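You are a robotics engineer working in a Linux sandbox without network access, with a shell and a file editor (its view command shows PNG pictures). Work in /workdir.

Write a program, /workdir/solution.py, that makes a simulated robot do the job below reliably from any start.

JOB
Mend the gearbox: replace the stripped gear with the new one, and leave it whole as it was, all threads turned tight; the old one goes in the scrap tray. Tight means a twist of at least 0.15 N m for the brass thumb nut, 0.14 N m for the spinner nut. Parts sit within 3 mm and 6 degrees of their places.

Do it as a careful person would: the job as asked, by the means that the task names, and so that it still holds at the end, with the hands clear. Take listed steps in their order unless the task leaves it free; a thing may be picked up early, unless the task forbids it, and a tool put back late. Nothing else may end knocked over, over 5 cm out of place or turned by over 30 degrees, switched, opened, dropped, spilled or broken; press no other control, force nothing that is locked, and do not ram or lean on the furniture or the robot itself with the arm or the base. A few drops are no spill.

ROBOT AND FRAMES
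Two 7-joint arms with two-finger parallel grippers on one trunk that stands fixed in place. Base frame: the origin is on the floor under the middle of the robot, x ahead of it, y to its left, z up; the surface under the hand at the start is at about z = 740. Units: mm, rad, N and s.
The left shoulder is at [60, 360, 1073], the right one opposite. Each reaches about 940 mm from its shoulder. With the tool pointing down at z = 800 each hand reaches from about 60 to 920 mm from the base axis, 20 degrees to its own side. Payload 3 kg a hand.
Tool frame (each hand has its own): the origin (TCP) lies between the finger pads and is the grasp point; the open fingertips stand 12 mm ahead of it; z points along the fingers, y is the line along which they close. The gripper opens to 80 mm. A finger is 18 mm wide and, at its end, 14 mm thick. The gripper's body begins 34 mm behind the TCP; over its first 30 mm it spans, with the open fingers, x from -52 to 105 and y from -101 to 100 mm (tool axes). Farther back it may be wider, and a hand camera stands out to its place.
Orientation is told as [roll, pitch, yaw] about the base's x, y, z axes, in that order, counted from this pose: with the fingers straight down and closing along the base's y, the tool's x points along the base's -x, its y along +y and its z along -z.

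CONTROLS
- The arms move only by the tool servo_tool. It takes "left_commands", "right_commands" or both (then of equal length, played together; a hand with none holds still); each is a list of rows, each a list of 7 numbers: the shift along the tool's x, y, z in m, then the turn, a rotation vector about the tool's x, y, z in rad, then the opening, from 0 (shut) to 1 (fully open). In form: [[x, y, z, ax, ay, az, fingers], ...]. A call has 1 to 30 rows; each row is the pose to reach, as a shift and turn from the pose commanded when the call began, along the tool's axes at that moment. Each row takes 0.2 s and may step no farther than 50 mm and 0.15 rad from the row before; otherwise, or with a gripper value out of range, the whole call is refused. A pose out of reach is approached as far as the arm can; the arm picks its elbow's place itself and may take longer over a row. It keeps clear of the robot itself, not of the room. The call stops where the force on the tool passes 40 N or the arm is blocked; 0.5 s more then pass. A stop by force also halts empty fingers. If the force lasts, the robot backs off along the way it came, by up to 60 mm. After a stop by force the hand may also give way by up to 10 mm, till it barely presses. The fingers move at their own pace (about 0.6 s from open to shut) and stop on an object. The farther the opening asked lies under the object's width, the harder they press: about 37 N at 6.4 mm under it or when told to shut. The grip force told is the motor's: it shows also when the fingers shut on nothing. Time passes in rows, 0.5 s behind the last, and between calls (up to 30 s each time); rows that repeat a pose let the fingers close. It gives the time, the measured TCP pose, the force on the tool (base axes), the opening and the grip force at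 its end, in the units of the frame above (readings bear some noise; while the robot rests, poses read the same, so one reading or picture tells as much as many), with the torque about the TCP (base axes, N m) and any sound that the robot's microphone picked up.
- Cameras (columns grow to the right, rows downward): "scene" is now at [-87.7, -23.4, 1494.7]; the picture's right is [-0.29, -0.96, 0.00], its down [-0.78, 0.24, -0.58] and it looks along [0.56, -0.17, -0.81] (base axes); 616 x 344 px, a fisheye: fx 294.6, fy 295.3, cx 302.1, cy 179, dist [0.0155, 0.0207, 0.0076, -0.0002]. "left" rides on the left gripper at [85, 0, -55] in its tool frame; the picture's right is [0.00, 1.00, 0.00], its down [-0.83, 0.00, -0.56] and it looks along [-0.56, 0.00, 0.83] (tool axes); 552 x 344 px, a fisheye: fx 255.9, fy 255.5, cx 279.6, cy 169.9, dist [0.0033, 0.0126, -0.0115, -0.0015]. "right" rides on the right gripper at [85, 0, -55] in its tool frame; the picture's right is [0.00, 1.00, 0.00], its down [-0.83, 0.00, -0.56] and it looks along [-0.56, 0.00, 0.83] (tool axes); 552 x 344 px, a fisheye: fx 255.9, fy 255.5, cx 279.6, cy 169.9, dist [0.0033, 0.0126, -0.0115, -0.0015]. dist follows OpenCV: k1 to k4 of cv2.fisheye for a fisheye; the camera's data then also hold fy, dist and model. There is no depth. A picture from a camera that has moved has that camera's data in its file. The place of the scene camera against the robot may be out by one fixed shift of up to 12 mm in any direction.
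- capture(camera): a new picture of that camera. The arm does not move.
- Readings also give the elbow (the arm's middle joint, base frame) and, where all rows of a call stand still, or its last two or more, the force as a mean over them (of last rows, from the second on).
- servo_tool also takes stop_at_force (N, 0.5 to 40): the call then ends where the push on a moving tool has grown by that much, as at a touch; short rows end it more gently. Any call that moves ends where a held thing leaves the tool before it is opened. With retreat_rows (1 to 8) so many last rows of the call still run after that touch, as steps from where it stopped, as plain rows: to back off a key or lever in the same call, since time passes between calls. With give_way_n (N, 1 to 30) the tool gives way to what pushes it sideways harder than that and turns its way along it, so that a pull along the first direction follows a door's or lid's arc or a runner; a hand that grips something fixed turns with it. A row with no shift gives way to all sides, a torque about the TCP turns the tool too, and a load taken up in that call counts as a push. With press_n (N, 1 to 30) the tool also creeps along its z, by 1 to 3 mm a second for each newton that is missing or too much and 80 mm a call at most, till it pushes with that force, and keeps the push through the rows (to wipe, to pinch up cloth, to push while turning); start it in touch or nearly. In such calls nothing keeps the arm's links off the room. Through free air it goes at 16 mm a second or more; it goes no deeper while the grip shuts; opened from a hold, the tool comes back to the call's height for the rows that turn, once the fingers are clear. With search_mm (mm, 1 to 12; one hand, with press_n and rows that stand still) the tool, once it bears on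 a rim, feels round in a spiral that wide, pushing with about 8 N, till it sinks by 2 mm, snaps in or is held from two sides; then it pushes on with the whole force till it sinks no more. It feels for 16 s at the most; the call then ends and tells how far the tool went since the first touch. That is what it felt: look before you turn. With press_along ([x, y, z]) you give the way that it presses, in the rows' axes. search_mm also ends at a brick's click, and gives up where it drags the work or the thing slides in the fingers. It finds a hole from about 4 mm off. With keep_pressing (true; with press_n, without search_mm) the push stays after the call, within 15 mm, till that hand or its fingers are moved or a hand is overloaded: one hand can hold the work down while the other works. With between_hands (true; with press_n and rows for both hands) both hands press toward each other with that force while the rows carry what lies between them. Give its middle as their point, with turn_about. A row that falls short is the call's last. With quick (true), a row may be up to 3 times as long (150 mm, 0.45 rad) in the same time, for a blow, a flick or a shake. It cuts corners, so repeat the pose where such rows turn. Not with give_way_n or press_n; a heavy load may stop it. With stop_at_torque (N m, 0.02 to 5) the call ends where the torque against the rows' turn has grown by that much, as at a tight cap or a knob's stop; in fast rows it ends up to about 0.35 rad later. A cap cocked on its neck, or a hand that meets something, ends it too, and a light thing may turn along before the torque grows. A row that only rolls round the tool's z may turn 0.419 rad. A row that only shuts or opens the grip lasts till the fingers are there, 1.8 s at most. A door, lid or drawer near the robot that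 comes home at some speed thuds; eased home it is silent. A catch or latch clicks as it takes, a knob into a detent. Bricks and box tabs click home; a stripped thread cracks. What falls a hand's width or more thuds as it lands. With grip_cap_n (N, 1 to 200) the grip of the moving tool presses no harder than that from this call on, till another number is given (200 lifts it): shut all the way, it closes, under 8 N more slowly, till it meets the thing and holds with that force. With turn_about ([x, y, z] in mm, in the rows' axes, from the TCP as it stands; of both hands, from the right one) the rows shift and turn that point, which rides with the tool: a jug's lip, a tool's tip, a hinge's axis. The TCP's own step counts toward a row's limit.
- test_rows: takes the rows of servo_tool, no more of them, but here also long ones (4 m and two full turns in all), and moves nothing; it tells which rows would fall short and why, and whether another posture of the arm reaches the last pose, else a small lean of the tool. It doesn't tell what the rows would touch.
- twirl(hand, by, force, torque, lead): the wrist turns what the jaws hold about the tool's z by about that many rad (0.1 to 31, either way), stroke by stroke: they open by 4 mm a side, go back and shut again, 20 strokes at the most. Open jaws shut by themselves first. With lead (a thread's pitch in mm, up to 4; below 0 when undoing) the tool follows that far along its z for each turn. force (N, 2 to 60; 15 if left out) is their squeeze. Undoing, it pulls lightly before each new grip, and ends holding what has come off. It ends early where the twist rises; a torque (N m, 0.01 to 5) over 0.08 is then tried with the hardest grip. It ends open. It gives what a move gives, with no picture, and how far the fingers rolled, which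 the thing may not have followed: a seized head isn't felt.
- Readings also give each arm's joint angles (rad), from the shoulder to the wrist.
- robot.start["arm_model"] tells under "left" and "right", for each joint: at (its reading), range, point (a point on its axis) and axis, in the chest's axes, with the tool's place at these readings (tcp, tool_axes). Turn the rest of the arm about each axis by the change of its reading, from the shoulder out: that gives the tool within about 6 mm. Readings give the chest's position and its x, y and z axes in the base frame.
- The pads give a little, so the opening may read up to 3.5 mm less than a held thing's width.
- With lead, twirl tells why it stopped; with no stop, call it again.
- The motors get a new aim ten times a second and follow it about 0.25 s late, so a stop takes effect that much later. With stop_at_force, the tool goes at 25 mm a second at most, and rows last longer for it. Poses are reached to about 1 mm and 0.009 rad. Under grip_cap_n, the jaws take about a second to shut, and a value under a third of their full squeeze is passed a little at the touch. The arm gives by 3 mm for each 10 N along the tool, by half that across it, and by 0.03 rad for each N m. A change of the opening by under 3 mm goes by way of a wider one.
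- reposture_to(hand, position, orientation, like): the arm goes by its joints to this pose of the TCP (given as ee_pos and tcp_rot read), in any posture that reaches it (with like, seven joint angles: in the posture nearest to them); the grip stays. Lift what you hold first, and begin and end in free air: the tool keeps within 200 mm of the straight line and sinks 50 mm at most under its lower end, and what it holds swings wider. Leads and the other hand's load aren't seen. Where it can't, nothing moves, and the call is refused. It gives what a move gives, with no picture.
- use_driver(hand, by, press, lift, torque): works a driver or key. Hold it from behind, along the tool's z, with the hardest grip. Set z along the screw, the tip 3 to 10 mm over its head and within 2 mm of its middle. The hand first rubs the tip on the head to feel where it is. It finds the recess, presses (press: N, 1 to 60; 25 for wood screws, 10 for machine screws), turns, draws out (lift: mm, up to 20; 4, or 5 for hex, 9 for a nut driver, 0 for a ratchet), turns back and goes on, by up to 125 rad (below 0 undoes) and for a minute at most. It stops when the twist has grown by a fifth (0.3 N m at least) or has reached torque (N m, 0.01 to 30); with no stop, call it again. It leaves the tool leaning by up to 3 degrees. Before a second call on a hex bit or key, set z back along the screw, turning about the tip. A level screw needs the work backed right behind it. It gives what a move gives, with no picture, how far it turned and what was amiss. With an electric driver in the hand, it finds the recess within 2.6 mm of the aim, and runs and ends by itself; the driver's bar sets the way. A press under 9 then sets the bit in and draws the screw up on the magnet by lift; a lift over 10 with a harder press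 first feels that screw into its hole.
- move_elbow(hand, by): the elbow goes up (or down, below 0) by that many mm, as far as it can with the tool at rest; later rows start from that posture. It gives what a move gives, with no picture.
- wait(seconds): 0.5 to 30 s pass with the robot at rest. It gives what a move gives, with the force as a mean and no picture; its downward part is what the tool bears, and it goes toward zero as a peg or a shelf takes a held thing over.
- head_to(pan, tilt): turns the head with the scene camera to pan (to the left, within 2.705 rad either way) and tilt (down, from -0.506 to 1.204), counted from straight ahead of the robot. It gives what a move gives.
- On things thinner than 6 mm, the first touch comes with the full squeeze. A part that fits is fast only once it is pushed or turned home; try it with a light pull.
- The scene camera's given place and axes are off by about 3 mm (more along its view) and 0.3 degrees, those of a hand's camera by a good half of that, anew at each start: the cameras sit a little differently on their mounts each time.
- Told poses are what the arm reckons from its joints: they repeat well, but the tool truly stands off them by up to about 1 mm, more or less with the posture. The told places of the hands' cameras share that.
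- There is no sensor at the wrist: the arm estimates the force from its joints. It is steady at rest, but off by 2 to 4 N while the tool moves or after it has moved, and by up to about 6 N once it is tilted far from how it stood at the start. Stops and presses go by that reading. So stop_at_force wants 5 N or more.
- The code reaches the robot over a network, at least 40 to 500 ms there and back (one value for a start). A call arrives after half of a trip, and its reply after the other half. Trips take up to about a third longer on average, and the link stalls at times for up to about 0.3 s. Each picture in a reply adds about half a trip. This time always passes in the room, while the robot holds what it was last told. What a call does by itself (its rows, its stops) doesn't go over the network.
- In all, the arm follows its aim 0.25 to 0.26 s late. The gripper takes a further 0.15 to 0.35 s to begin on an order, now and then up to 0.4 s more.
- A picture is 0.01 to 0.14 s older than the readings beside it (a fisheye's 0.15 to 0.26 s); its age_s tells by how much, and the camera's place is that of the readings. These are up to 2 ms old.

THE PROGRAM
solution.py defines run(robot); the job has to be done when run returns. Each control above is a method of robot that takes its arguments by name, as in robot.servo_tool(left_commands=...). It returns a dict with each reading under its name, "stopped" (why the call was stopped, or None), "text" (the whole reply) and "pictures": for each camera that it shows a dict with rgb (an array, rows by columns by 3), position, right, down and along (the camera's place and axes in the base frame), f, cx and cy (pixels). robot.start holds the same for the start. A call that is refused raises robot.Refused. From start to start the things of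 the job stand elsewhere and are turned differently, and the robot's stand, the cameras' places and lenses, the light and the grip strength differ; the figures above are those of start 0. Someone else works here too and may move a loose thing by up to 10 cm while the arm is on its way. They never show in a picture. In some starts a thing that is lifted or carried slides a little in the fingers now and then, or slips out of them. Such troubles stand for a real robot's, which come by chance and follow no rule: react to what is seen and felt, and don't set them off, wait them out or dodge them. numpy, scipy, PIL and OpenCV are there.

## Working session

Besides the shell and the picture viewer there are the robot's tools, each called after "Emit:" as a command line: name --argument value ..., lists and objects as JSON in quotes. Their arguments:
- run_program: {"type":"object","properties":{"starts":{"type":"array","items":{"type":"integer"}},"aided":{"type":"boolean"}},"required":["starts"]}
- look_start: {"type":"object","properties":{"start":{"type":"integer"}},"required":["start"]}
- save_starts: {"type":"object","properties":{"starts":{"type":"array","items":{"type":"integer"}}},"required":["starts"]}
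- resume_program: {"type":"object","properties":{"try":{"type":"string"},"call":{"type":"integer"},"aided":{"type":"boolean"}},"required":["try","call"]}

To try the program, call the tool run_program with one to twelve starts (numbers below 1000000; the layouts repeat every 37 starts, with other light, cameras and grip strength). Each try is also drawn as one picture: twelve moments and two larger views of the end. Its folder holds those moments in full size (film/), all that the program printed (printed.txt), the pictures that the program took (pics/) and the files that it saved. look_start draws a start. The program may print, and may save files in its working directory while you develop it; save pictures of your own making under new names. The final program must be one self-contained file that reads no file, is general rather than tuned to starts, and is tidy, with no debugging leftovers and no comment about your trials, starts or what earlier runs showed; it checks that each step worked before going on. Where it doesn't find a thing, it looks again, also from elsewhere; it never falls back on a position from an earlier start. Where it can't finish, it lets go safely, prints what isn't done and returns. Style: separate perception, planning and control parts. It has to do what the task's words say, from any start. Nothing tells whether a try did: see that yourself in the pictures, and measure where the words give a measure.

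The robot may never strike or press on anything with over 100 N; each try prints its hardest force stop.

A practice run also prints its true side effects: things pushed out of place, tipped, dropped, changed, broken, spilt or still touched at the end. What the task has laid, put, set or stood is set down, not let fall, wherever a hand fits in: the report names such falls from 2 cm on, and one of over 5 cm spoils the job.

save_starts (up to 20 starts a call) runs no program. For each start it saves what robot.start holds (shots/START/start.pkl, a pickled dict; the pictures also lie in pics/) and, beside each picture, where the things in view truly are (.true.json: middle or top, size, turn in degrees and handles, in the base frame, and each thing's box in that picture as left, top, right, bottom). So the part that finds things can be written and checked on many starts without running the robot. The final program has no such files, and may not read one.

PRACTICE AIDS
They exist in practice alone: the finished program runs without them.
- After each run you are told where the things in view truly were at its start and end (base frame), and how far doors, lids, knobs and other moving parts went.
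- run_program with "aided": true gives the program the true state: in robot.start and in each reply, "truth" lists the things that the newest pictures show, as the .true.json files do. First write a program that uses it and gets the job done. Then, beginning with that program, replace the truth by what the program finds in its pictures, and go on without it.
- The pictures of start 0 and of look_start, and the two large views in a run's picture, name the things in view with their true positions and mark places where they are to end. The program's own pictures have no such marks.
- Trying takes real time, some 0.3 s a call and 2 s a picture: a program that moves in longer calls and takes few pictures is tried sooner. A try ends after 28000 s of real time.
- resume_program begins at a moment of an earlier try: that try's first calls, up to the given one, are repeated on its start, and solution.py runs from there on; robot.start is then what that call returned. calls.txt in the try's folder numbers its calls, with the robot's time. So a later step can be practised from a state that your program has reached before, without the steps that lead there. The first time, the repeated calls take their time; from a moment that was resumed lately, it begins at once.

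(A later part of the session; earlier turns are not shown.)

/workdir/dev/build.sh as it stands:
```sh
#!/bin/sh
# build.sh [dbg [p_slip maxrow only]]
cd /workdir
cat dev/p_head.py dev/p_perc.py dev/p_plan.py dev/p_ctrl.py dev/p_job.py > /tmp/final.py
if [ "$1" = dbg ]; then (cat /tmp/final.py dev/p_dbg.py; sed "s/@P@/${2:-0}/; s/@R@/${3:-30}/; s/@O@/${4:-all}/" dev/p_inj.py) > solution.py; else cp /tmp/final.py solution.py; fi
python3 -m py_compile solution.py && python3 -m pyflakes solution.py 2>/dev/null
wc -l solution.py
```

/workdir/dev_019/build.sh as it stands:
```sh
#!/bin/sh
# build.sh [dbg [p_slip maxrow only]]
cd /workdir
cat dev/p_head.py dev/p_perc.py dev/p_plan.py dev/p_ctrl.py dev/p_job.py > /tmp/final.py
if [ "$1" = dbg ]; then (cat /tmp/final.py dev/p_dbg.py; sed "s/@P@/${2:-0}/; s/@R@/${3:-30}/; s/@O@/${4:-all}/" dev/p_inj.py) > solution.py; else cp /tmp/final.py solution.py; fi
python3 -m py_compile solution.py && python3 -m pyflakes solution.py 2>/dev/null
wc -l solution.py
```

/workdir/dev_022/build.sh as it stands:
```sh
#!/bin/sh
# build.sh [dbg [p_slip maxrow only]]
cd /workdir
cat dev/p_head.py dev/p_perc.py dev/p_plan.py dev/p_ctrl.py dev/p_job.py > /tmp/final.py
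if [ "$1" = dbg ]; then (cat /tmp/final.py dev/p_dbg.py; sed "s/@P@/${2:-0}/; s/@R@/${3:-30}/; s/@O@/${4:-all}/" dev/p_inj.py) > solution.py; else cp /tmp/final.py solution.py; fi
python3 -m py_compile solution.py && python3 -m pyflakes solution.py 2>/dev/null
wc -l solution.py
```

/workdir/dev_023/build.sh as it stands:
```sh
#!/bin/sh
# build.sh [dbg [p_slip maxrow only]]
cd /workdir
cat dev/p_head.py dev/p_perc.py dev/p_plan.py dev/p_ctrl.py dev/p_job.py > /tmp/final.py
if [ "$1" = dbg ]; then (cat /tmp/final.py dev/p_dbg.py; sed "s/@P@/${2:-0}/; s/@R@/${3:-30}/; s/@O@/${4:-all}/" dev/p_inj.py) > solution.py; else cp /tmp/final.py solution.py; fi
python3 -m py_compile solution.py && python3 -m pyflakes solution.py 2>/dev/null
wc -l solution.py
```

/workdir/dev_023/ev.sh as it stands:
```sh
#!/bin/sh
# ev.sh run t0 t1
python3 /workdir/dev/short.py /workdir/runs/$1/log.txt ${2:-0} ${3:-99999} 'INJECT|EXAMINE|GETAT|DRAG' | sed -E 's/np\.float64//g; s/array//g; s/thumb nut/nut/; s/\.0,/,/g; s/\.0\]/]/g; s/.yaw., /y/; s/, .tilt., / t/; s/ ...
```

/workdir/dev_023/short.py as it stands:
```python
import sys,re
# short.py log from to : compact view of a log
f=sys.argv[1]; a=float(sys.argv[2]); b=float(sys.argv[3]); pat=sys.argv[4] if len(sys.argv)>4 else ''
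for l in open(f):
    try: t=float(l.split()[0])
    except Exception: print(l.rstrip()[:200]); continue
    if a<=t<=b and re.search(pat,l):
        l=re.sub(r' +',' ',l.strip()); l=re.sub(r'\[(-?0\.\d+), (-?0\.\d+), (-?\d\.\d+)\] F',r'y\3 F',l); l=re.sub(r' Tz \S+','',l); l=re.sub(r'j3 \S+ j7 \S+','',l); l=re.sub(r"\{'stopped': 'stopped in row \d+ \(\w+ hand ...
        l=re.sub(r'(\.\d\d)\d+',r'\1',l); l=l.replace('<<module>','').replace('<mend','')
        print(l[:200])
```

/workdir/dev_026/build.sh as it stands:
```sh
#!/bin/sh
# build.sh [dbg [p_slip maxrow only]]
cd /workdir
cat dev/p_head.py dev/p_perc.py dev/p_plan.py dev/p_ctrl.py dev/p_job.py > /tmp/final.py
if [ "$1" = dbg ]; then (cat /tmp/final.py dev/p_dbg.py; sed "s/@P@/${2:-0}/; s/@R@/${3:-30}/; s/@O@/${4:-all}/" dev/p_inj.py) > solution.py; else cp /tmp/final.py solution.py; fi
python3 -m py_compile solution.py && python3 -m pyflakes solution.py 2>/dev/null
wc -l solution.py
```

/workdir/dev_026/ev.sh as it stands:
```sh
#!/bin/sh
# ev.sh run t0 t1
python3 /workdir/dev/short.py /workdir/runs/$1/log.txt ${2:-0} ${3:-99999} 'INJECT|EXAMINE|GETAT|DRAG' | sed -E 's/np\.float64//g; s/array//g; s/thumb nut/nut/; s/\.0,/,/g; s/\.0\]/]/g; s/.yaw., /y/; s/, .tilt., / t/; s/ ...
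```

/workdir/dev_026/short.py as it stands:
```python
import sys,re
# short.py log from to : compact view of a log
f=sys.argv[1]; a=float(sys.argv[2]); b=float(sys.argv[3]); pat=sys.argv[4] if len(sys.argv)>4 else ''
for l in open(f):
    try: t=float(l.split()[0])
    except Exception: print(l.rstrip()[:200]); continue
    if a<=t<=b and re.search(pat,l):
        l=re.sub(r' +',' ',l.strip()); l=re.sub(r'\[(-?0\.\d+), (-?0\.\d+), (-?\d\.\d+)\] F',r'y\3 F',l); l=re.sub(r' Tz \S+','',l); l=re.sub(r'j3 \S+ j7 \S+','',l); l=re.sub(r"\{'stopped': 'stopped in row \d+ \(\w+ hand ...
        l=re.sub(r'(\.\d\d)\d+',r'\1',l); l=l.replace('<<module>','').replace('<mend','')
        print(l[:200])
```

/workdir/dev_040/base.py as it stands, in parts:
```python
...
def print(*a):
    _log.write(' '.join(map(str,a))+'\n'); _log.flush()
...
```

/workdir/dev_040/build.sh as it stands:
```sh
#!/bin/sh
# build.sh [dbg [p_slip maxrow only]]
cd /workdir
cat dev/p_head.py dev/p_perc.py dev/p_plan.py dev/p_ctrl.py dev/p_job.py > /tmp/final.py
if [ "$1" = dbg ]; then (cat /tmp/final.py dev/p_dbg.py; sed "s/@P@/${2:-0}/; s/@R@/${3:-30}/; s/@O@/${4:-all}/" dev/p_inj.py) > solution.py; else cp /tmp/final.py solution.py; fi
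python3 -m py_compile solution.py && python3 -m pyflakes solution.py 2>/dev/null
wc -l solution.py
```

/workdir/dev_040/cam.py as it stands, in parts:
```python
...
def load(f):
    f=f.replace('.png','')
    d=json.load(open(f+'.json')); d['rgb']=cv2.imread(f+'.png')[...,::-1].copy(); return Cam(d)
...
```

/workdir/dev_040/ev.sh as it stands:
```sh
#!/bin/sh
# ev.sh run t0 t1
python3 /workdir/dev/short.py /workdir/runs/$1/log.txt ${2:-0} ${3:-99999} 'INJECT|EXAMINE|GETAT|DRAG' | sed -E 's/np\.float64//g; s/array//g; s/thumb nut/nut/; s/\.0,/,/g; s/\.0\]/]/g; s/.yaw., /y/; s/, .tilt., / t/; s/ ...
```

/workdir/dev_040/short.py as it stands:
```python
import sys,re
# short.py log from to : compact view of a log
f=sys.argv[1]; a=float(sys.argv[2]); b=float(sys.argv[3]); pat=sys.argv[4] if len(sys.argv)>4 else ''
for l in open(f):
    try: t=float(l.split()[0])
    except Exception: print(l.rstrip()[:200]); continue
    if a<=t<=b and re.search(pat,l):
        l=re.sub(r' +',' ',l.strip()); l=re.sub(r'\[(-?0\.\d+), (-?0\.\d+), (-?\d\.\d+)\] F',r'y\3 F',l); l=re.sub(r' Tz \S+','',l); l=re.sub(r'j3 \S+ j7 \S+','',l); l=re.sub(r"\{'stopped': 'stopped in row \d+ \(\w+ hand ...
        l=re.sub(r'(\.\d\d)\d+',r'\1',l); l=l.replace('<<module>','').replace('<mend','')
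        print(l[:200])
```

```bash
cd /workdir && ls runs/041_start208/pics | grep png | tail -8 | tr '\n' ' '; python3 - <<'EOF'
from PIL import Image
a=[Image.open('runs/041_start208/pics/%s_left.png'%n).convert('RGB') for n in ('008','058','075')] 
W=Image.new('RGB',(1104,688*1+344))
W.paste(a[0].resize((1104,688),Image.LANCZOS),(0,0)); W.paste(a[1],(0,688)); W.paste(a[2],(552,688)); W.save('/tmp/v.png')
EOF
```

```text
347_left.png 394_left.png 397_left.png 421_left.png 423_left.png 426_left.png 476_right.png 478_right.png 
```

View /tmp/v.png

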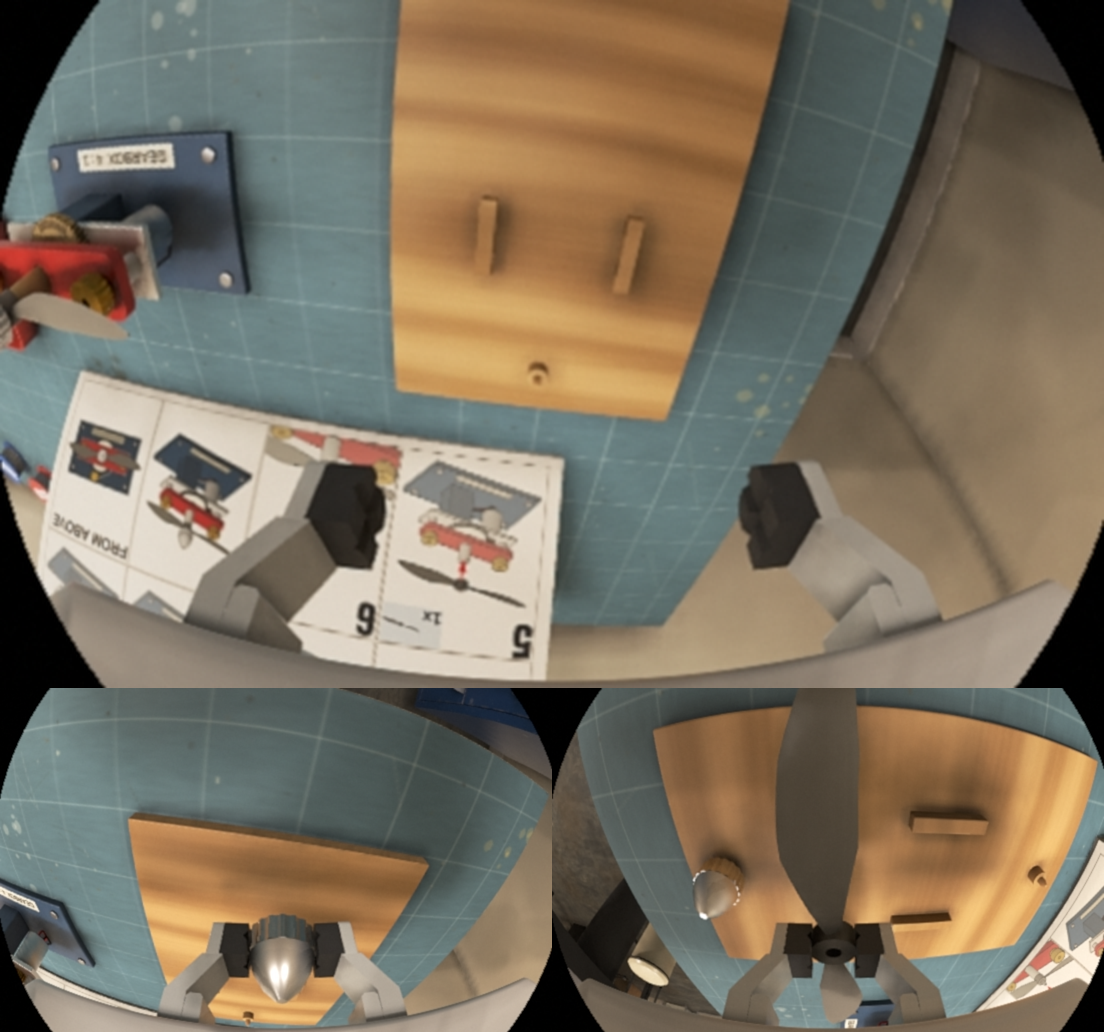

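```bash
cd /workdir && for t in "815 836" "935 954" "1195 1213"; do python3 dev/short.py runs/041_start185/log.txt $t | cut -c1-190; echo; done; sh dev/ev.sh 041_start185
```

```text
816.3 #397 travel<look<pick_up l [637. 289.6 864.4] y-0.79 F [-0.5, 0.3, -2.4] w 80.1 g0 
816.3 #398 capture left look<look<pick_up<take
818.0 #399 pick_up<take<fit l [626.8 304.7 863.6] y-0.79 F [-1.2, -0.7, -2.8] w 37.5 g0 
819.3 #400 pick_up<take<fit l [626.4 304. 797.4] y-0.79 F [-0.6, 1.5, -1.0] w 37.5 g0 
821.3 #401 feel_down<pick_up<take l [626.6 304.8 766.3] y-0.79 F [-0.4, 0.7, -0.9] w 37.5 g0 
822.3 #402 feel_down<pick_up<take l [626.4 304.7 763. ] y-0.79 F [-2.3, 0.4, -1.3] w 37.5 g0 
823.4 #403 grip<pick_up<take l [626.4 304.6 763. ] y-0.80 F [-1.3, 0.3, -0.9] w 21.6 g39  {nut [-0.4 0.4 -7. ] y90 t0}
826.6 #404 grip<pick_up<take l [626.5 305.1 763.2] y-2.37 F [-0.6, -0.5, -2.5] w 21.6 g39  {nut [-0.5 -0.1 -7.2] y89 t0}
833.0 #405 carry<start_thread<attach l [748.9 44. 859.5] y1.06 F [-3.2, 0.4, -1.4] w 0.0 g30  {'heard': 'thud'}
834.3 #406 release<check_load<carry l [748.6 44.1 858.5] y1.06 F [-1.5, 0.1, -0.9] w 37.0 g0 
834.3 MISHAP the second thumb nut has left the fingers
835.5 #407 travel<close_on<unscrew l [749.3 43.8 926.9] y1.06 F [-1.8, -0.4, -1.1] w 37.0 g0 

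935.9 #461 travel<look<pick_up l [658. 194.9 855.4] y0.23 F [-2.2, -0.8, -2.7] w 80.1 g0 
935.9 #462 capture left look<look<pick_up<take
937.5 #463 pick_up<take<fit l [639.7 190.3 854.4] y0.23 F [-0.9, 1.4, -0.9] w 36.7 g0 
939.0 #464 pick_up<take<fit l [639.4 190.2 787.9] y0.23 F [-2.4, -0.5, -2.0] w 36.7 g0 
941.0 #465 feel_down<pick_up<take l [640.3 190.6 757.7] y0.23 F [-1.0, 0.1, -1.2] w 36.7 g0 
942.0 #466 feel_down<pick_up<take l [640.1 190.2 755.2] y0.23 F [0.2, -1.2, -1.4] w 36.7 g0 
943.1 #467 grip<pick_up<take l [640. 190.2 755. ] y0.23 F [0.4, -0.6, -2.0] w 21.6 g39  {nut [-1. -0.2 -8. ] y-34 t0}
946.1 #468 grip<pick_up<take l [639.9 190.4 755.5] y-1.32 F [-2.6, 0.1, -1.0] w 21.6 g39  {nut [ 0.1 0.6 -8.5] y-33 t0}
951.3 #469 carry<start_thread<attach l [748.9 43.9 861.3] y1.07 F [-2.0, -0.6, -2.1] w 0.0 g31  {'heard': 'thud'}
952.5 #470 release<check_load<carry l [749.1 43.9 860.1] y1.07 F [-2.0, -1.3, -0.5] w 37.0 g0 
952.5 MISHAP the second thumb nut has left the fingers
953.6 #471 travel<close_on<unscrew l [749.3 44.1 928. ] y1.07 F [-1.3, -0.3, -0.7] w 37.0 g0 

1195.8 #593 travel<look<pick_up l [640.8 77.6 854.9] y0.90 F [-2.7, -1.7, 0.8] w 80.1 g0 
1195.8 #594 capture left look<look<pick_up<take
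1197.5 #595 pick_up<take<fit l [629.9 61. 854.5] y0.91 F [-0.9, -2.0, -2.3] w 37.0 g0 
1198.8 #596 pick_up<take<fit l [629.3 61.1 788.6] y0.91 F [-0.6, 1.0, -1.1] w 37.0 g0 
1200.8 #597 feel_down<pick_up<take l [629.1 61.8 757.9] y0.91 F [-1.2, 0.9, -1.4] w 37.0 g0 
1201.8 #598 feel_down<pick_up<take l [629.5 61.7 754.6] y0.91 F [-0.5, -0.3, -1.8] w 37.0 g0 
1202.9 #599 grip<pick_up<take l [629.4 61.7 754.6] y0.91 F [-0.3, -0.3, -1.7] w 21.8 g38  {nut [ 0.6 0.3 -7.6] y-124 t0}
1206.1 #600 grip<pick_up<take l [629.7 62. 754.8] y-0.65 F [-2.3, 1.1, -2.1] w 21.8 g39  {nut [ 0.3 0. -7.8] y-124 t0}
1210.3 #601 carry<start_thread<attach l [750.1 44.1 859.8] y1.07 F [-3.3, 2.0, -2.1] w 0.0 g31  {'heard': 'thud'}
1211.7 #602 release<check_load<carry l [750. 44.1 859. ] y1.07 F [-1.1, 0.5, -1.5] w 37.0 g0 
1211.7 MISHAP the second thumb nut has left the fingers
1212.8 #603 travel<close_on<unscrew l [750. 44.4 926.2] y1.07 F [-1.6, -0.1, -1.9] w 37.0 g0 

359.8 EXAMINE second nut [664.5 78.6 747. ] True [669.3 75.0 740. ] yaw 195 lean 90 slope 0 astray TRUE ([670, 77, 747], y93 t0)
359.8 GETAT second nut [669.3 75.0 740. ] lean 90 side 1 pitch -25 turn 180
421.6 EXAMINE second nut [622.6 -10.4 747. ] True [625.6 -11.6 740. ] yaw 193 lean 90 slope 0 astray TRUE ([628, -10, 752], y-74 t90)
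421.6 GETAT second nut [625.6 -11.6 740. ] lean 90 side 1 pitch -35 turn 180
484.5 EXAMINE second nut [617.5 -13.5 747. ] True [619.3 -14.1 740. ] yaw 16 lean 0 slope 0 TRUE ([620, -13, 747], y93 t0)
484.5 GETAT second nut [619.3 -14.1 740. ] lean 0 side 1 pitch 0 turn 0
567.9 GETAT new gear [607.2 87.4 740. ] lean 0 side 1 pitch 0 turn 0
605.6 GETAT guard [747.2 391.2 757. ] lean 0 side 1 pitch 0 turn 0
640.6 GETAT first nut [627.0 427.0 749. ] lean 0 side 1 pitch 0 turn 0
682.1 EXAMINE first nut [628.1 425.4 747. ] True [628.7 424.8 749. ] yaw 36 lean 0 slope 0 TRUE ([629, 425, 756], y41 t0)
682.1 GETAT first nut [628.7 424.8 749. ] lean 0 side 1 pitch 0 turn 0
812.8 GETAT second nut [623.4 304.5 749. ] lean 0 side 1 pitch 0 turn 0
865.6 EXAMINE second nut [683.1 68.6 747. ] True [686.1 68.6 740. ] yaw 372 lean 90 slope 0 astray TRUE ([685, 70, 747], y-74 t0)
865.6 GETAT second nut [686.1 68.6 740. ] lean 90 side 1 pitch 30 turn 180
926.0 EXAMINE second nut [635.6 190.9 747. ] True [638.6 190.3 740. ] yaw 412 lean 0 slope 0 TRUE ([639, 191, 747], y-34 t0)
926.0 GETAT second nut [638.6 190.3 740. ] lean 0 side 1 pitch 0 turn 0
984.7 EXAMINE second nut [669.1 61.0 747. ] True [669.7 62.2 740. ] yaw 550 lean 180 slope 0 astray TRUE ([670, 64, 747], y73 t180)
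984.7 GETAT second nut [669.7 62.2 740. ] lean 180 side 1 pitch 52 turn 0
1044.2 EXAMINE second nut [635.0 60.5 747. ] True [641.6 57.5 740. ] yaw 687 lean 90 slope 0 astray TRUE ([639, 60, 752], y-118 t90)
1044.2 GETAT second nut [641.6 57.5 740. ] lean 90 side -1 pitch 10 turn 180
1115.7 EXAMINE second nut [632.8 54.6 747. ] True [634.0 53.4 740. ] yaw 669 lean 52 slope 0 astray TRUE ([633, 56, 750], y-129 t50)
1115.7 GETAT second nut [634.0 53.4 740. ] lean 52 side -1 pitch 30 turn 180
1184.3 EXAMINE second nut [628.3 61.7 747. ] True [628.9 61.1 740. ] yaw 666 lean 0 slope 0 TRUE ([630, 62, 747], y-124 t0)
1184.3 GETAT second nut [628.9 61.1 740. ] lean 0 side 1 pitch 0 turn 0
1241.8 EXAMINE second nut [706.0 60.1 747. ] True [703.6 60.1 749. ] yaw 909 lean 90 slope 0 astray TRUE ([707, 61, 755], y3 t0)
1241.8 GETAT second nut [703.6 60.1 749. ] lean 90 side 1 pitch -35 turn 180
1300.0 EXAMINE second nut [650.7 44.8 747. ] True [653.1 44.2 740. ] yaw 945 lean 90 slope 0 astray TRUE ([656, 47, 752], y131 t90)
1300.0 GETAT second nut [653.1 44.2 740. ] lean 90 side 1 pitch -35 turn 180
1363.3 EXAMINE second nut [632.6 64.1 747. ] True [634.4 62.9 740. ] yaw 762 lean 0 slope 0 TRUE ([634, 64, 747], y-95 t0)
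1363.3 GETAT second nut [634.4 62.9 740. ] lean 0 side 1 pitch 0 turn 0
1391.7 GETAT second nut [627.5 60.4 740. ] lean 0 side 1 pitch 0 turn 0
1519.2 GETAT propeller [691.6 364.8 749. ] lean 0 side 1 pitch 0 turn 0
1553.3 GETAT spinner nut [623.3 364.5 749. ] lean 0 side 1 pitch 0 turn 0
```

```bash
cd /workdir && sh dev/build.sh && awk 'length>112' solution.py | wc -l && grep -nE 'open\(|truth|LOG|import (os|sys|json|pickle)' solution.py; cp solution.py dev/final_042.py
```

```text
1914 solution.py
0
```

Emit:
run_program --starts '[27,28,29,30,31,32,33,34,35,36]'

```text
start 27: the program ran to its end; ended at 990 s after 482 calls; force stops 0; side effects: none; picture: runs/042_start27/film.png
truly, at the start (base frame, mm): new gear middle [645.0, 115.0, 763.0], turned 9.0 degrees; gear guard middle [800.0, 250.0, 826.0], turned -90.0 degrees; slow flyer propeller middle [800.0, 250.0, 859.0], turned -90.0 degrees; brass thumb nut middle [800.0, 306.0, 837.0], turned -90.0 degrees; brass thumb nut middle [800.0, 194.0, 837.0], turned -90.0 degrees; spinner nut middle [800.0, 250.0, 880.0], turned -90.0 degrees; stripped gear middle [800.0, 250.0, 831.0], turned -90.0 degrees; scrap tray top [860.0, -5.0, 744.0], turned -90.0 degrees; quad propeller middle [706.0, -310.0, 763.0], turned -90.0 degrees
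truly, at the end (base frame, mm): new gear middle [800.0, 250.0, 831.0], turned 110.0 degrees; gear guard middle [800.0, 249.0, 826.0], turned -90.0 degrees; slow flyer propeller middle [743.0, 516.0, 754.0], turned -84.0 degrees; brass thumb nut middle [800.0, 306.0, 837.0], turned -166.0 degrees; brass thumb nut middle [731.0, 473.0, 760.0], turned -120.0 degrees; spinner nut middle [679.0, 516.0, 765.0], turned 7.0 degrees; stripped gear middle [849.0, -32.0, 767.0], turned -106.0 degrees; scrap tray top [860.0, -5.0, 744.0], turned -90.0 degrees; drive parts board middle [782.0, 515.0, 752.0], turned -90.0 degrees; quadcopter frame middle [800.0, -550.0, 767.0], turned -90.0 degrees; quad propeller middle [706.0, -310.0, 763.0], turned -90.0 degrees; alloy thumb nut middle [693.0, -745.0, 757.0], turned -90.0 degrees; quad propeller middle [762.0, -310.0, 763.0], turned -90.0 degrees; spacer sleeve middle [745.0, -745.0, 763.0], turned -90.0 degrees; propeller board middle [790.0, -310.0, 752.0], turned -90.0 degrees; alloy thumb nut middle [693.0, -795.0, 757.0], turned -90.0 degrees
the guard has left the fingers; trying again
the first thumb nut has left the fingers; trying again
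the fingers did not close on the first thumb nut; trying again
something is in the way of the second thumb nut; trying again
the second thumb nut has left the fingers; trying again
the fingers did not close on the second thumb nut; trying again
Stopped: the second thumb nut is nowhere to be seen.
Not done: fit the second thumb nut; fit the propeller; fit the spinner nut; see that the stripped gear is still in the tray.

start 28: the program ran to its end; ended at 1005 s after 447 calls; force stops 0; side effects: none; picture: runs/042_start28/film.png
truly, at the start (base frame, mm): new gear middle [624.0, 169.0, 763.0], turned -92.0 degrees; gear guard middle [750.0, 250.0, 826.0], turned -90.0 degrees; slow flyer propeller middle [750.0, 250.0, 859.0], turned -90.0 degrees; brass thumb nut middle [750.0, 306.0, 837.0], turned -90.0 degrees; brass thumb nut middle [750.0, 194.0, 837.0], turned -90.0 degrees; spinner nut middle [750.0, 250.0, 880.0], turned -90.0 degrees; stripped gear middle [750.0, 250.0, 831.0], turned -90.0 degrees; scrap tray top [635.0, -39.0, 744.0], turned -41.0 degrees; scrap tray middle [635.0, -39.0, 754.0], turned -41.0 degrees; quad propeller middle [656.0, -310.0, 763.0], turned -90.0 degrees; quad propeller middle [712.0, -310.0, 763.0], turned -90.0 degrees; quad propeller middle [768.0, -310.0, 763.0], turned -90.0 degrees; propeller board middle [740.0, -310.0, 752.0], turned -90.0 degrees; quad propeller middle [824.0, -310.0, 763.0], turned -90.0 degrees
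truly, at the end (base frame, mm): new gear middle [750.0, 249.0, 831.0], turned -55.0 degrees; gear guard middle [750.0, 250.0, 826.0], turned -90.0 degrees; slow flyer propeller middle [750.0, 250.0, 859.0], turned -91.0 degrees; brass thumb nut middle [750.0, 194.0, 837.0], turned -128.0 degrees; spinner nut middle [750.0, 250.0, 881.0], turned 160.0 degrees; stripped gear middle [634.0, -38.0, 767.0], turned -115.0 degrees; scrap tray top [635.0, -39.0, 744.0], turned -41.0 degrees; drive parts board middle [731.0, 515.0, 752.0], turned -90.0 degrees; quadcopter frame middle [750.0, -550.0, 767.0], turned -90.0 degrees; quad propeller middle [656.0, -310.0, 763.0], turned -90.0 degrees; quad propeller middle [712.0, -310.0, 763.0], turned -90.0 degrees; alloy thumb nut middle [643.0, -745.0, 757.0], turned -90.0 degrees; spacer sleeve middle [695.0, -745.0, 763.0], turned -90.0 degrees; quad propeller middle [768.0, -310.0, 763.0], turned -90.0 degrees; propeller board middle [740.0, -310.0, 752.0], turned -90.0 degrees; quad speed controller middle [758.0, -760.0, 762.0], turned -90.0 degrees
the second thumb nut has left the fingers; trying again
the fingers did not close on the second thumb nut; trying again
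The gearbox is mended and the stripped gear is in the scrap tray.

start 29: the program ran to its end; ended at 1148 s after 468 calls; force stops 0; side effects: none; picture: runs/042_start29/film.png
truly, at the start (base frame, mm): new gear middle [716.0, -126.0, 763.0], turned 59.0 degrees; gear guard middle [800.0, 150.0, 826.0], turned -90.0 degrees; slow flyer propeller middle [800.0, 150.0, 859.0], turned -90.0 degrees; brass thumb nut middle [800.0, 206.0, 837.0], turned -90.0 degrees; brass thumb nut middle [800.0, 94.0, 837.0], turned -90.0 degrees; spinner nut middle [800.0, 150.0, 880.0], turned -90.0 degrees; stripped gear middle [800.0, 150.0, 831.0], turned -90.0 degrees; scrap tray top [860.0, -105.0, 744.0], turned -90.0 degrees; quad propeller middle [706.0, -410.0, 763.0], turned -90.0 degrees; quad propeller middle [762.0, -410.0, 763.0], turned -90.0 degrees; quad propeller middle [818.0, -410.0, 763.0], turned -90.0 degrees; propeller board middle [790.0, -410.0, 752.0], turned -90.0 degrees; scrap tray middle [860.0, -105.0, 754.0], turned -90.0 degrees; quad propeller middle [874.0, -410.0, 763.0], turned -90.0 degrees; drive parts board middle [780.0, 415.0, 752.0], turned -90.0 degrees
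truly, at the end (base frame, mm): new gear middle [801.0, 150.0, 831.0], turned 172.0 degrees; gear guard middle [800.0, 149.0, 826.0], turned -90.0 degrees; slow flyer propeller middle [800.0, 149.0, 859.0], turned -91.0 degrees; brass thumb nut middle [800.0, 206.0, 837.0], turned -165.0 degrees; brass thumb nut middle [800.0, 94.0, 837.0], turned -126.0 degrees; spinner nut middle [800.0, 150.0, 881.0], turned 160.0 degrees; stripped gear middle [845.0, -106.0, 767.0], turned -111.0 degrees; scrap tray top [860.0, -105.0, 744.0], turned -90.0 degrees; quad propeller middle [706.0, -410.0, 763.0], turned -90.0 degrees; quad propeller middle [762.0, -410.0, 763.0], turned -90.0 degrees; drive parts board middle [780.0, 415.0, 752.0], turned -90.0 degrees; propeller board middle [790.0, -410.0, 752.0], turned -90.0 degrees; quad propeller middle [818.0, -410.0, 763.0], turned -90.0 degrees; quadcopter frame middle [800.0, -650.0, 767.0], turned -90.0 degrees; quad propeller middle [874.0, -410.0, 763.0], turned -90.0 degrees; alloy thumb nut middle [693.0, -845.0, 757.0], turned -90.0 degrees
the second thumb nut has left the fingers; trying again
the fingers did not close on the second thumb nut; trying again
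The gearbox is mended and the stripped gear is in the scrap tray.

start 30: the program ran to its end; ended at 923 s after 413 calls; force stops 0; side effects: none; picture: runs/042_start30/film.png
truly, at the start (base frame, mm): new gear middle [665.0, 49.0, 763.0], turned 38.0 degrees; gear guard middle [800.0, 250.0, 826.0], turned -90.0 degrees; slow flyer propeller middle [800.0, 250.0, 859.0], turned -90.0 degrees; brass thumb nut middle [800.0, 306.0, 837.0], turned -90.0 degrees; brass thumb nut middle [800.0, 194.0, 837.0], turned -90.0 degrees; spinner nut middle [800.0, 250.0, 880.0], turned -90.0 degrees; stripped gear middle [800.0, 250.0, 831.0], turned -90.0 degrees; scrap tray top [834.0, 74.0, 744.0], turned 173.0 degrees; drive parts board middle [780.0, 515.0, 752.0], turned -90.0 degrees
truly, at the end (base frame, mm): new gear middle [801.0, 250.0, 831.0], turned 148.0 degrees; gear guard middle [800.0, 249.0, 826.0], turned -90.0 degrees; slow flyer propeller middle [800.0, 250.0, 859.0], turned -91.0 degrees; brass thumb nut middle [800.0, 306.0, 837.0], turned -156.0 degrees; brass thumb nut middle [800.0, 194.0, 837.0], turned -147.0 degrees; spinner nut middle [800.0, 250.0, 880.0], turned 151.0 degrees; stripped gear middle [837.0, 74.0, 767.0], turned -101.0 degrees; scrap tray top [834.0, 74.0, 744.0], turned 173.0 degrees; drive parts board middle [780.0, 515.0, 752.0], turned -90.0 degrees; quadcopter frame middle [800.0, -550.0, 767.0], turned -90.0 degrees; quad propeller middle [706.0, -310.0, 763.0], turned -90.0 degrees; alloy thumb nut middle [693.0, -745.0, 757.0], turned -90.0 degrees; quad propeller middle [762.0, -310.0, 763.0], turned -90.0 degrees; spacer sleeve middle [745.0, -745.0, 763.0], turned -90.0 degrees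; propeller board middle [790.0, -310.0, 752.0], turned -90.0 degrees; quad propeller middle [818.0, -310.0, 763.0], turned -90.0 degrees
The gearbox is mended and the stripped gear is in the scrap tray.

start 31: the program ran to its end; ended at 981 s after 396 calls; force stops 0; side effects: none; picture: runs/042_start31/film.png
truly, at the start (base frame, mm): new gear middle [619.0, 338.0, 763.0], turned -165.0 degrees; gear guard middle [750.0, 300.0, 826.0], turned -90.0 degrees; slow flyer propeller middle [750.0, 300.0, 859.0], turned -90.0 degrees; brass thumb nut middle [750.0, 356.0, 837.0], turned -90.0 degrees; brass thumb nut middle [750.0, 244.0, 837.0], turned -90.0 degrees; spinner nut middle [750.0, 300.0, 880.0], turned -90.0 degrees; stripped gear middle [750.0, 300.0, 831.0], turned -90.0 degrees; scrap tray top [810.0, 45.0, 744.0], turned -90.0 degrees; scrap tray middle [810.0, 45.0, 754.0], turned -90.0 degrees; quad propeller middle [656.0, -260.0, 763.0], turned -90.0 degrees
truly, at the end (base frame, mm): new gear middle [750.0, 300.0, 831.0], turned -74.0 degrees; gear guard middle [750.0, 300.0, 826.0], turned -90.0 degrees; slow flyer propeller middle [750.0, 300.0, 859.0], turned -91.0 degrees; brass thumb nut middle [750.0, 244.0, 837.0], turned -154.0 degrees; spinner nut middle [750.0, 300.0, 881.0], turned 147.0 degrees; stripped gear middle [798.0, 72.0, 767.0], turned -106.0 degrees; scrap tray top [810.0, 45.0, 744.0], turned -90.0 degrees; quadcopter frame middle [750.0, -500.0, 767.0], turned -90.0 degrees; drive parts board middle [730.0, 565.0, 752.0], turned -90.0 degrees; alloy thumb nut middle [643.0, -695.0, 757.0], turned -90.0 degrees; spacer sleeve middle [695.0, -695.0, 763.0], turned -90.0 degrees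; alloy thumb nut middle [643.0, -745.0, 757.0], turned -90.0 degrees; quad speed controller middle [758.0, -710.0, 762.0], turned -90.0 degrees; spacer sleeve middle [695.0, -745.0, 763.0], turned -90.0 degrees; quad propeller middle [656.0, -260.0, 763.0], turned -90.0 degrees; quad propeller middle [712.0, -260.0, 763.0], turned -90.0 degrees
The gearbox is mended and the stripped gear is in the scrap tray.

start 32: the program ran to its end; ended at 949 s after 417 calls; force stops 0; side effects: none; picture: runs/042_start32/film.png
truly, at the start (base frame, mm): new gear middle [659.0, -69.0, 763.0], turned 88.0 degrees; gear guard middle [750.0, 150.0, 826.0], turned -90.0 degrees; slow flyer propeller middle [750.0, 150.0, 859.0], turned -90.0 degrees; brass thumb nut middle [750.0, 206.0, 837.0], turned -90.0 degrees; brass thumb nut middle [750.0, 94.0, 837.0], turned -90.0 degrees; spinner nut middle [750.0, 150.0, 880.0], turned -90.0 degrees; stripped gear middle [750.0, 150.0, 831.0], turned -90.0 degrees; scrap tray top [810.0, -105.0, 744.0], turned -90.0 degrees; quad propeller middle [656.0, -410.0, 763.0], turned -90.0 degrees; quad propeller middle [712.0, -410.0, 763.0], turned -90.0 degrees
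truly, at the end (base frame, mm): new gear middle [750.0, 150.0, 831.0], turned -165.0 degrees; gear guard middle [750.0, 149.0, 826.0], turned -89.0 degrees; slow flyer propeller middle [750.0, 149.0, 859.0], turned -90.0 degrees; brass thumb nut middle [750.0, 206.0, 837.0], turned -155.0 degrees; brass thumb nut middle [750.0, 94.0, 837.0], turned 36.0 degrees; spinner nut middle [750.0, 150.0, 881.0], turned 161.0 degrees; stripped gear middle [808.0, -106.0, 767.0], turned -116.0 degrees; scrap tray top [810.0, -105.0, 744.0], turned -90.0 degrees; quad propeller middle [656.0, -410.0, 763.0], turned -90.0 degrees; quad propeller middle [712.0, -410.0, 763.0], turned -90.0 degrees; drive parts board middle [730.0, 415.0, 752.0], turned -90.0 degrees; quad propeller middle [768.0, -410.0, 763.0], turned -90.0 degrees; propeller board middle [740.0, -410.0, 752.0], turned -90.0 degrees; quadcopter frame middle [750.0, -650.0, 767.0], turned -90.0 degrees; quad propeller middle [824.0, -410.0, 763.0], turned -90.0 degrees; alloy thumb nut middle [643.0, -845.0, 757.0], turned -90.0 degrees
The gearbox is mended and the stripped gear is in the scrap tray.

start 33: the program ran to its end; ended at 1022 s after 422 calls; force stops 0; side effects: none; picture: runs/042_start33/film.png
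truly, at the start (base frame, mm): new gear middle [740.0, -46.0, 763.0], turned 115.0 degrees; gear guard middle [800.0, 150.0, 826.0], turned -90.0 degrees; slow flyer propeller middle [800.0, 150.0, 859.0], turned -90.0 degrees; brass thumb nut middle [800.0, 206.0, 837.0], turned -90.0 degrees; brass thumb nut middle [800.0, 94.0, 837.0], turned -90.0 degrees; spinner nut middle [800.0, 150.0, 880.0], turned -90.0 degrees; stripped gear middle [800.0, 150.0, 831.0], turned -90.0 degrees; scrap tray top [860.0, -105.0, 744.0], turned -90.0 degrees; scrap tray middle [860.0, -105.0, 754.0], turned -90.0 degrees; quad propeller middle [706.0, -410.0, 763.0], turned -90.0 degrees
truly, at the end (base frame, mm): new gear middle [800.0, 150.0, 831.0], turned -138.0 degrees; gear guard middle [800.0, 149.0, 826.0], turned -90.0 degrees; slow flyer propeller middle [800.0, 150.0, 859.0], turned -90.0 degrees; brass thumb nut middle [800.0, 206.0, 837.0], turned -158.0 degrees; brass thumb nut middle [800.0, 94.0, 837.0], turned 114.0 degrees; spinner nut middle [800.0, 150.0, 881.0], turned 169.0 degrees; stripped gear middle [847.0, -106.0, 767.0], turned -115.0 degrees; scrap tray top [860.0, -105.0, 744.0], turned -90.0 degrees; quad propeller middle [706.0, -410.0, 763.0], turned -90.0 degrees; quad propeller middle [762.0, -410.0, 763.0], turned -90.0 degrees; drive parts board middle [783.0, 415.0, 752.0], turned -90.0 degrees; propeller board middle [790.0, -410.0, 752.0], turned -90.0 degrees; quad propeller middle [818.0, -410.0, 763.0], turned -90.0 degrees; quadcopter frame middle [800.0, -650.0, 767.0], turned -90.0 degrees; quad propeller middle [874.0, -410.0, 763.0], turned -90.0 degrees; alloy thumb nut middle [693.0, -845.0, 757.0], turned -90.0 degrees
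The gearbox is mended and the stripped gear is in the scrap tray.

start 34: the program ran to its end; ended at 1098 s after 474 calls; force stops 1, the hardest at 40 N; side effects: none; picture: runs/042_start34/film.png
truly, at the start (base frame, mm): new gear middle [686.0, 285.0, 763.0], turned 179.0 degrees; gear guard middle [800.0, 250.0, 826.0], turned -90.0 degrees; slow flyer propeller middle [800.0, 250.0, 859.0], turned -90.0 degrees; brass thumb nut middle [800.0, 306.0, 837.0], turned -90.0 degrees; brass thumb nut middle [800.0, 194.0, 837.0], turned -90.0 degrees; spinner nut middle [800.0, 250.0, 880.0], turned -90.0 degrees; stripped gear middle [800.0, 250.0, 831.0], turned -90.0 degrees; scrap tray top [746.0, 13.0, 744.0], turned -121.0 degrees
truly, at the end (base frame, mm): new gear middle [801.0, 250.0, 831.0], turned -143.0 degrees; gear guard middle [800.0, 249.0, 826.0], turned -90.0 degrees; slow flyer propeller middle [800.0, 250.0, 859.0], turned -91.0 degrees; brass thumb nut middle [800.0, 194.0, 837.0], turned -163.0 degrees; spinner nut middle [800.0, 250.0, 880.0], turned 55.0 degrees; stripped gear middle [749.0, 13.0, 767.0], turned -108.0 degrees; scrap tray top [746.0, 13.0, 744.0], turned -121.0 degrees; drive parts board middle [782.0, 515.0, 752.0], turned -90.0 degrees; quadcopter frame middle [800.0, -550.0, 767.0], turned -90.0 degrees; quad propeller middle [706.0, -310.0, 763.0], turned -90.0 degrees; alloy thumb nut middle [693.0, -745.0, 757.0], turned -90.0 degrees; quad propeller middle [762.0, -310.0, 763.0], turned -90.0 degrees; spacer sleeve middle [745.0, -745.0, 763.0], turned -90.0 degrees; propeller board middle [790.0, -310.0, 752.0], turned -90.0 degrees; alloy thumb nut middle [693.0, -795.0,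 757.0], turned -90.0 degrees; quad propeller middle [818.0, -310.0, 763.0], turned -90.0 degrees
the left hand was stopped: stopped in row 3 (left hand): the force on the tool passed its limit at 40 N (the readings are from after the stop); the commanded pose is now the measured one; trying again
The gearbox is mended and the stripped gear is in the scrap tray.

start 35: the program ran to its end; ended at 958 s after 419 calls; force stops 0; side effects: none; picture: runs/042_start35/film.png
truly, at the start (base frame, mm): new gear middle [635.0, -106.0, 763.0], turned 129.0 degrees; gear guard middle [750.0, 100.0, 826.0], turned -90.0 degrees; slow flyer propeller middle [750.0, 100.0, 859.0], turned -90.0 degrees; brass thumb nut middle [750.0, 156.0, 837.0], turned -90.0 degrees; brass thumb nut middle [750.0, 44.0, 837.0], turned -90.0 degrees; spinner nut middle [750.0, 100.0, 880.0], turned -90.0 degrees; stripped gear middle [750.0, 100.0, 831.0], turned -90.0 degrees; scrap tray top [810.0, -155.0, 744.0], turned -90.0 degrees; scrap tray middle [810.0, -155.0, 754.0], turned -90.0 degrees; drive parts board middle [730.0, 365.0, 752.0], turned -90.0 degrees; quad propeller middle [656.0, -460.0, 763.0], turned -90.0 degrees; quad propeller middle [712.0, -460.0, 763.0], turned -90.0 degrees
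truly, at the end (base frame, mm): new gear middle [750.0, 100.0, 831.0], turned -124.0 degrees; gear guard middle [750.0, 99.0, 826.0], turned -90.0 degrees; slow flyer propeller middle [750.0, 100.0, 859.0], turned -90.0 degrees; brass thumb nut middle [750.0, 156.0, 837.0], turned 128.0 degrees; brass thumb nut middle [750.0, 44.0, 837.0], turned 123.0 degrees; spinner nut middle [750.0, 100.0, 880.0], turned 169.0 degrees; stripped gear middle [811.0, -155.0, 767.0], turned -117.0 degrees; scrap tray top [810.0, -155.0, 744.0], turned -90.0 degrees; quad propeller middle [656.0, -460.0, 763.0], turned -90.0 degrees; quad propeller middle [712.0, -460.0, 763.0], turned -90.0 degrees; quad propeller middle [768.0, -460.0, 763.0], turned -90.0 degrees; propeller board middle [740.0, -460.0, 752.0], turned -90.0 degrees; quad propeller middle [824.0, -460.0, 763.0], turned -90.0 degrees; drive parts board middle [730.0, 365.0, 752.0], turned -90.0 degrees; quadcopter frame middle [750.0, -700.0, 767.0], turned -90.0 degrees
The gearbox is mended and the stripped gear is in the scrap tray.

start 36: the program ran to its end; ended at 947 s after 421 calls; force stops 0; side effects: none; picture: runs/042_start36/film.png
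truly, at the start (base frame, mm): new gear middle [672.0, 203.0, 763.0], turned -177.0 degrees; gear guard middle [800.0, 200.0, 826.0], turned -90.0 degrees; slow flyer propeller middle [800.0, 200.0, 859.0], turned -90.0 degrees; brass thumb nut middle [800.0, 256.0, 837.0], turned -90.0 degrees; brass thumb nut middle [800.0, 144.0, 837.0], turned -90.0 degrees; spinner nut middle [800.0, 200.0, 880.0], turned -90.0 degrees; stripped gear middle [800.0, 200.0, 831.0], turned -90.0 degrees; scrap tray top [787.0, -44.0, 744.0], turned 143.0 degrees
truly, at the end (base frame, mm): new gear middle [800.0, 200.0, 831.0], turned -81.0 degrees; gear guard middle [800.0, 201.0, 826.0], turned -90.0 degrees; slow flyer propeller middle [801.0, 200.0, 859.0], turned -90.0 degrees; brass thumb nut middle [800.0, 256.0, 837.0], turned -155.0 degrees; brass thumb nut middle [800.0, 144.0, 837.0], turned 124.0 degrees; spinner nut middle [800.0, 200.0, 881.0], turned 161.0 degrees; stripped gear middle [787.0, -45.0, 767.0], turned -113.0 degrees; scrap tray top [787.0, -44.0, 744.0], turned 143.0 degrees; quad propeller middle [706.0, -360.0, 763.0], turned -90.0 degrees; drive parts board middle [780.0, 465.0, 752.0], turned -90.0 degrees; quadcopter frame middle [800.0, -600.0, 767.0], turned -90.0 degrees; quad propeller middle [762.0, -360.0, 763.0], turned -90.0 degrees; propeller board middle [790.0, -360.0, 752.0], turned -90.0 degrees; quad propeller middle [818.0, -360.0, 763.0], turned -90.0 degrees; alloy thumb nut middle [693.0, -795.0, 757.0], turned -90.0 degrees; quad propeller middle [874.0, -360.0, 763.0], turned -90.0 degrees
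The gearbox is mended and the stripped gear is in the scrap tray.
```

```bash
cd /workdir && python3 - <<'EOF'
from PIL import Image
im=Image.open('runs/042_start28/film.png'); print(im.size)
rows=[]
for s in (28,31,34):
    im=Image.open(f'runs/042_start{s}/film.png').convert('RGB'); w,h=im.size
    rows.append(im.crop((0,int(h*0.60),w,h)))
W=Image.new('RGB',(rows[0].width,sum(r.height for r in rows))); y=0
for r in rows: W.paste(r,(0,y)); y+=r.height
W.save('/tmp/v.png'); print(W.size)
EOF
ls runs/042_start27/pics | grep png | tail -30 | tr '\n' ' '
```

```text
(1280, 1000)
(1280, 1200)
378_left.png 382_left.png 386_left.png 390_left.png 394_left.png 440_left.png 443_left.png 452_left.png 456_left.png 460_left.png 464_left.png 468_left.png 480_left.png 483_left.png 485_left.png 488_left.png 492_left.png 496_left.png 499_left.png 512_left.png 514_left.png 516_left.png 518_left.png 520_left.png 522_left.png 524_left.png 526_left.png 528_left.png 531_left.png 533_left.png 
```

View /tmp/v.png

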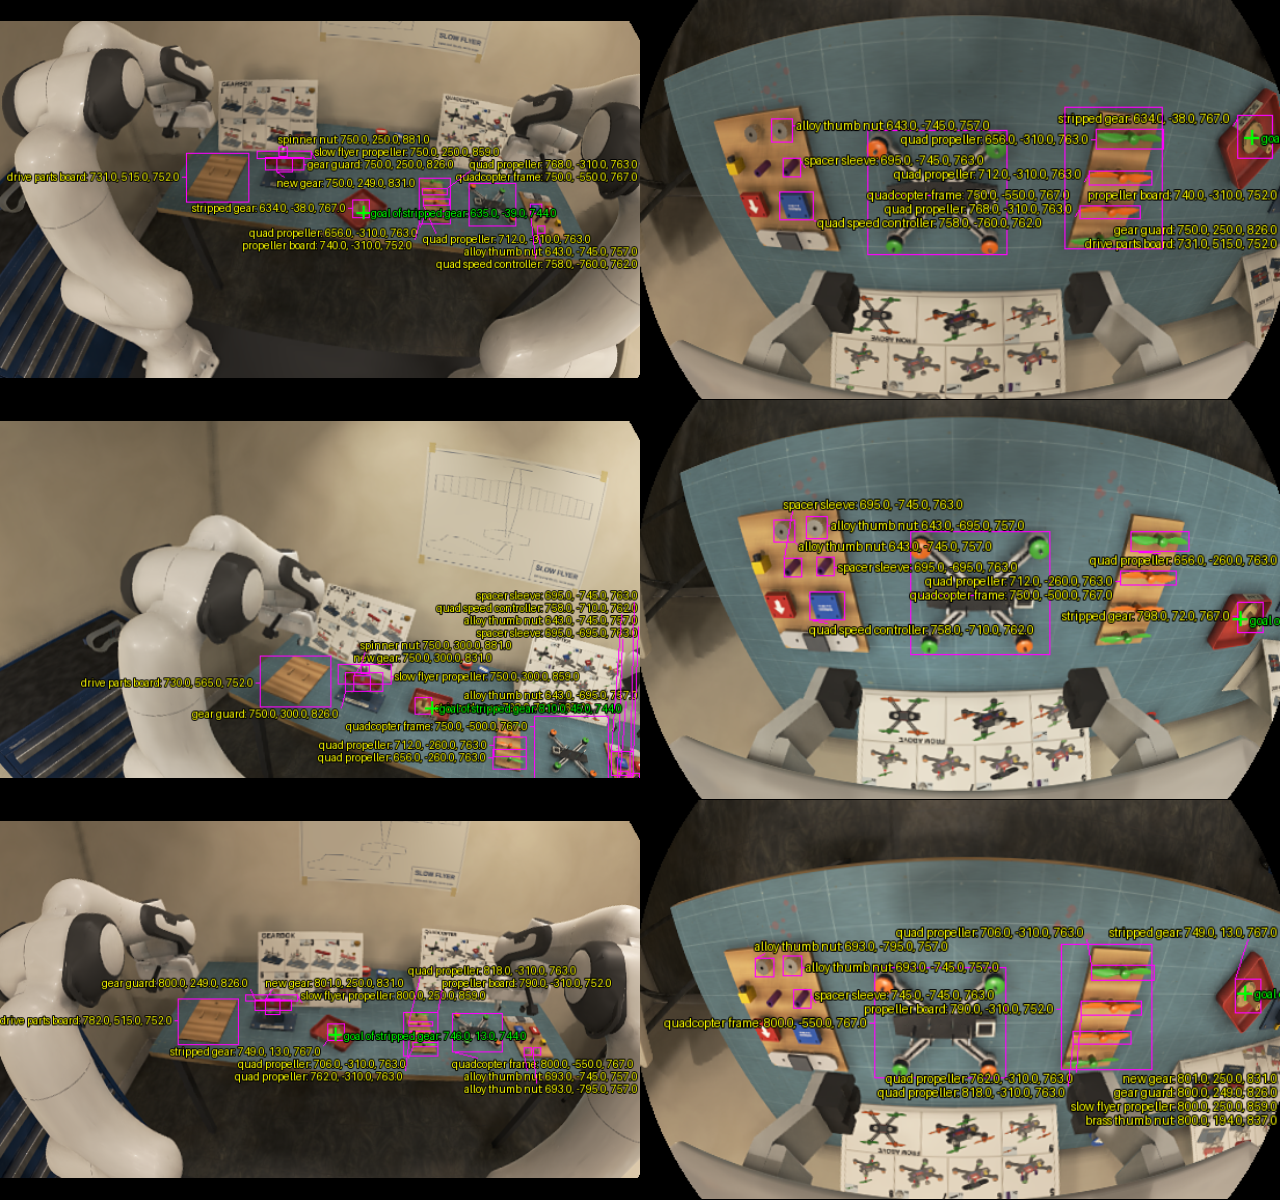

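```bash
cd /workdir && python3 - <<'EOF'
from PIL import Image
import json,glob,numpy as np
ims=[]
for s,(gx,gy) in {28:(750,250),31:(750,300),34:(800,250)}.items():
    for f in sorted(glob.glob(f'runs/042_start{s}/pics/*_left.json'))[::-1]:
        p=json.load(open(f))['position']
        if abs(p[0]-gx)<20 and abs(p[1]-gy)<90 and p[2]>1000:
            print(f,p); ims.append(Image.open(f[:-4]+'png').convert('RGB').crop((176,60,376,260)).resize((500,500),Image.LANCZOS)); break
W=Image.new('RGB',(1500,500))
for i,m in enumerate(ims): W.paste(m,(500*i,0))
W.save('/tmp/v.png')
ims=[Image.open(f'runs/042_start27/pics/{n}_left.png').convert('RGB') for n in (480,483,485,488,492,496,499,512,514)]
W=Image.new('RGB',(552*3,344*3))
for i,m in enumerate(ims): W.paste(m,(552*(i%3),344*(i//3)))
W.save('/tmp/w.png')
for f in sorted(glob.glob('runs/042_start27/pics/*_left.json'))[-26:]: print(f[-13:-10], np.round(json.load(open(f))['position']), end='; ')
EOF
```

```text
runs/042_start28/pics/444_left.json [749.3, 316.1, 1020.9]
runs/042_start31/pics/393_left.json [749.2, 364.8, 1022.0]
runs/042_start34/pics/390_left.json [799.7, 314.0, 1021.3]
394 [619. 209. 910.]; 440 [590. 440. 982.]; 443 [625. 495. 919.]; 452 [591. 441. 983.]; 456 [687. 384. 870.]; 460 [634. 541. 870.]; 464 [796. 508. 870.]; 468 [642. 488. 922.]; 480 [599. 363. 983.]; 483 [685. 448. 983.]; 485 [ 739.  363. 1033.]; 488 [710. 381. 870.]; 492 [659. 538. 870.]; 496 [821. 504. 870.]; 499 [604. 360. 982.]; 512 [647. 458. 983.]; 514 [718. 556. 982.]; 516 [ 758.  456. 1033.]; 518 [ 926.  479. 1033.]; 520 [ 651.  580. 1033.]; 522 [ 810.  641. 1033.]; 524 [ 508.  452. 1033.]; 526 [ 675.  488. 1033.]; 528 [ 647.  335. 1032.]; 531 [ 816.  327. 1033.]; 533 [ 544.  220. 1182.]; 
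```

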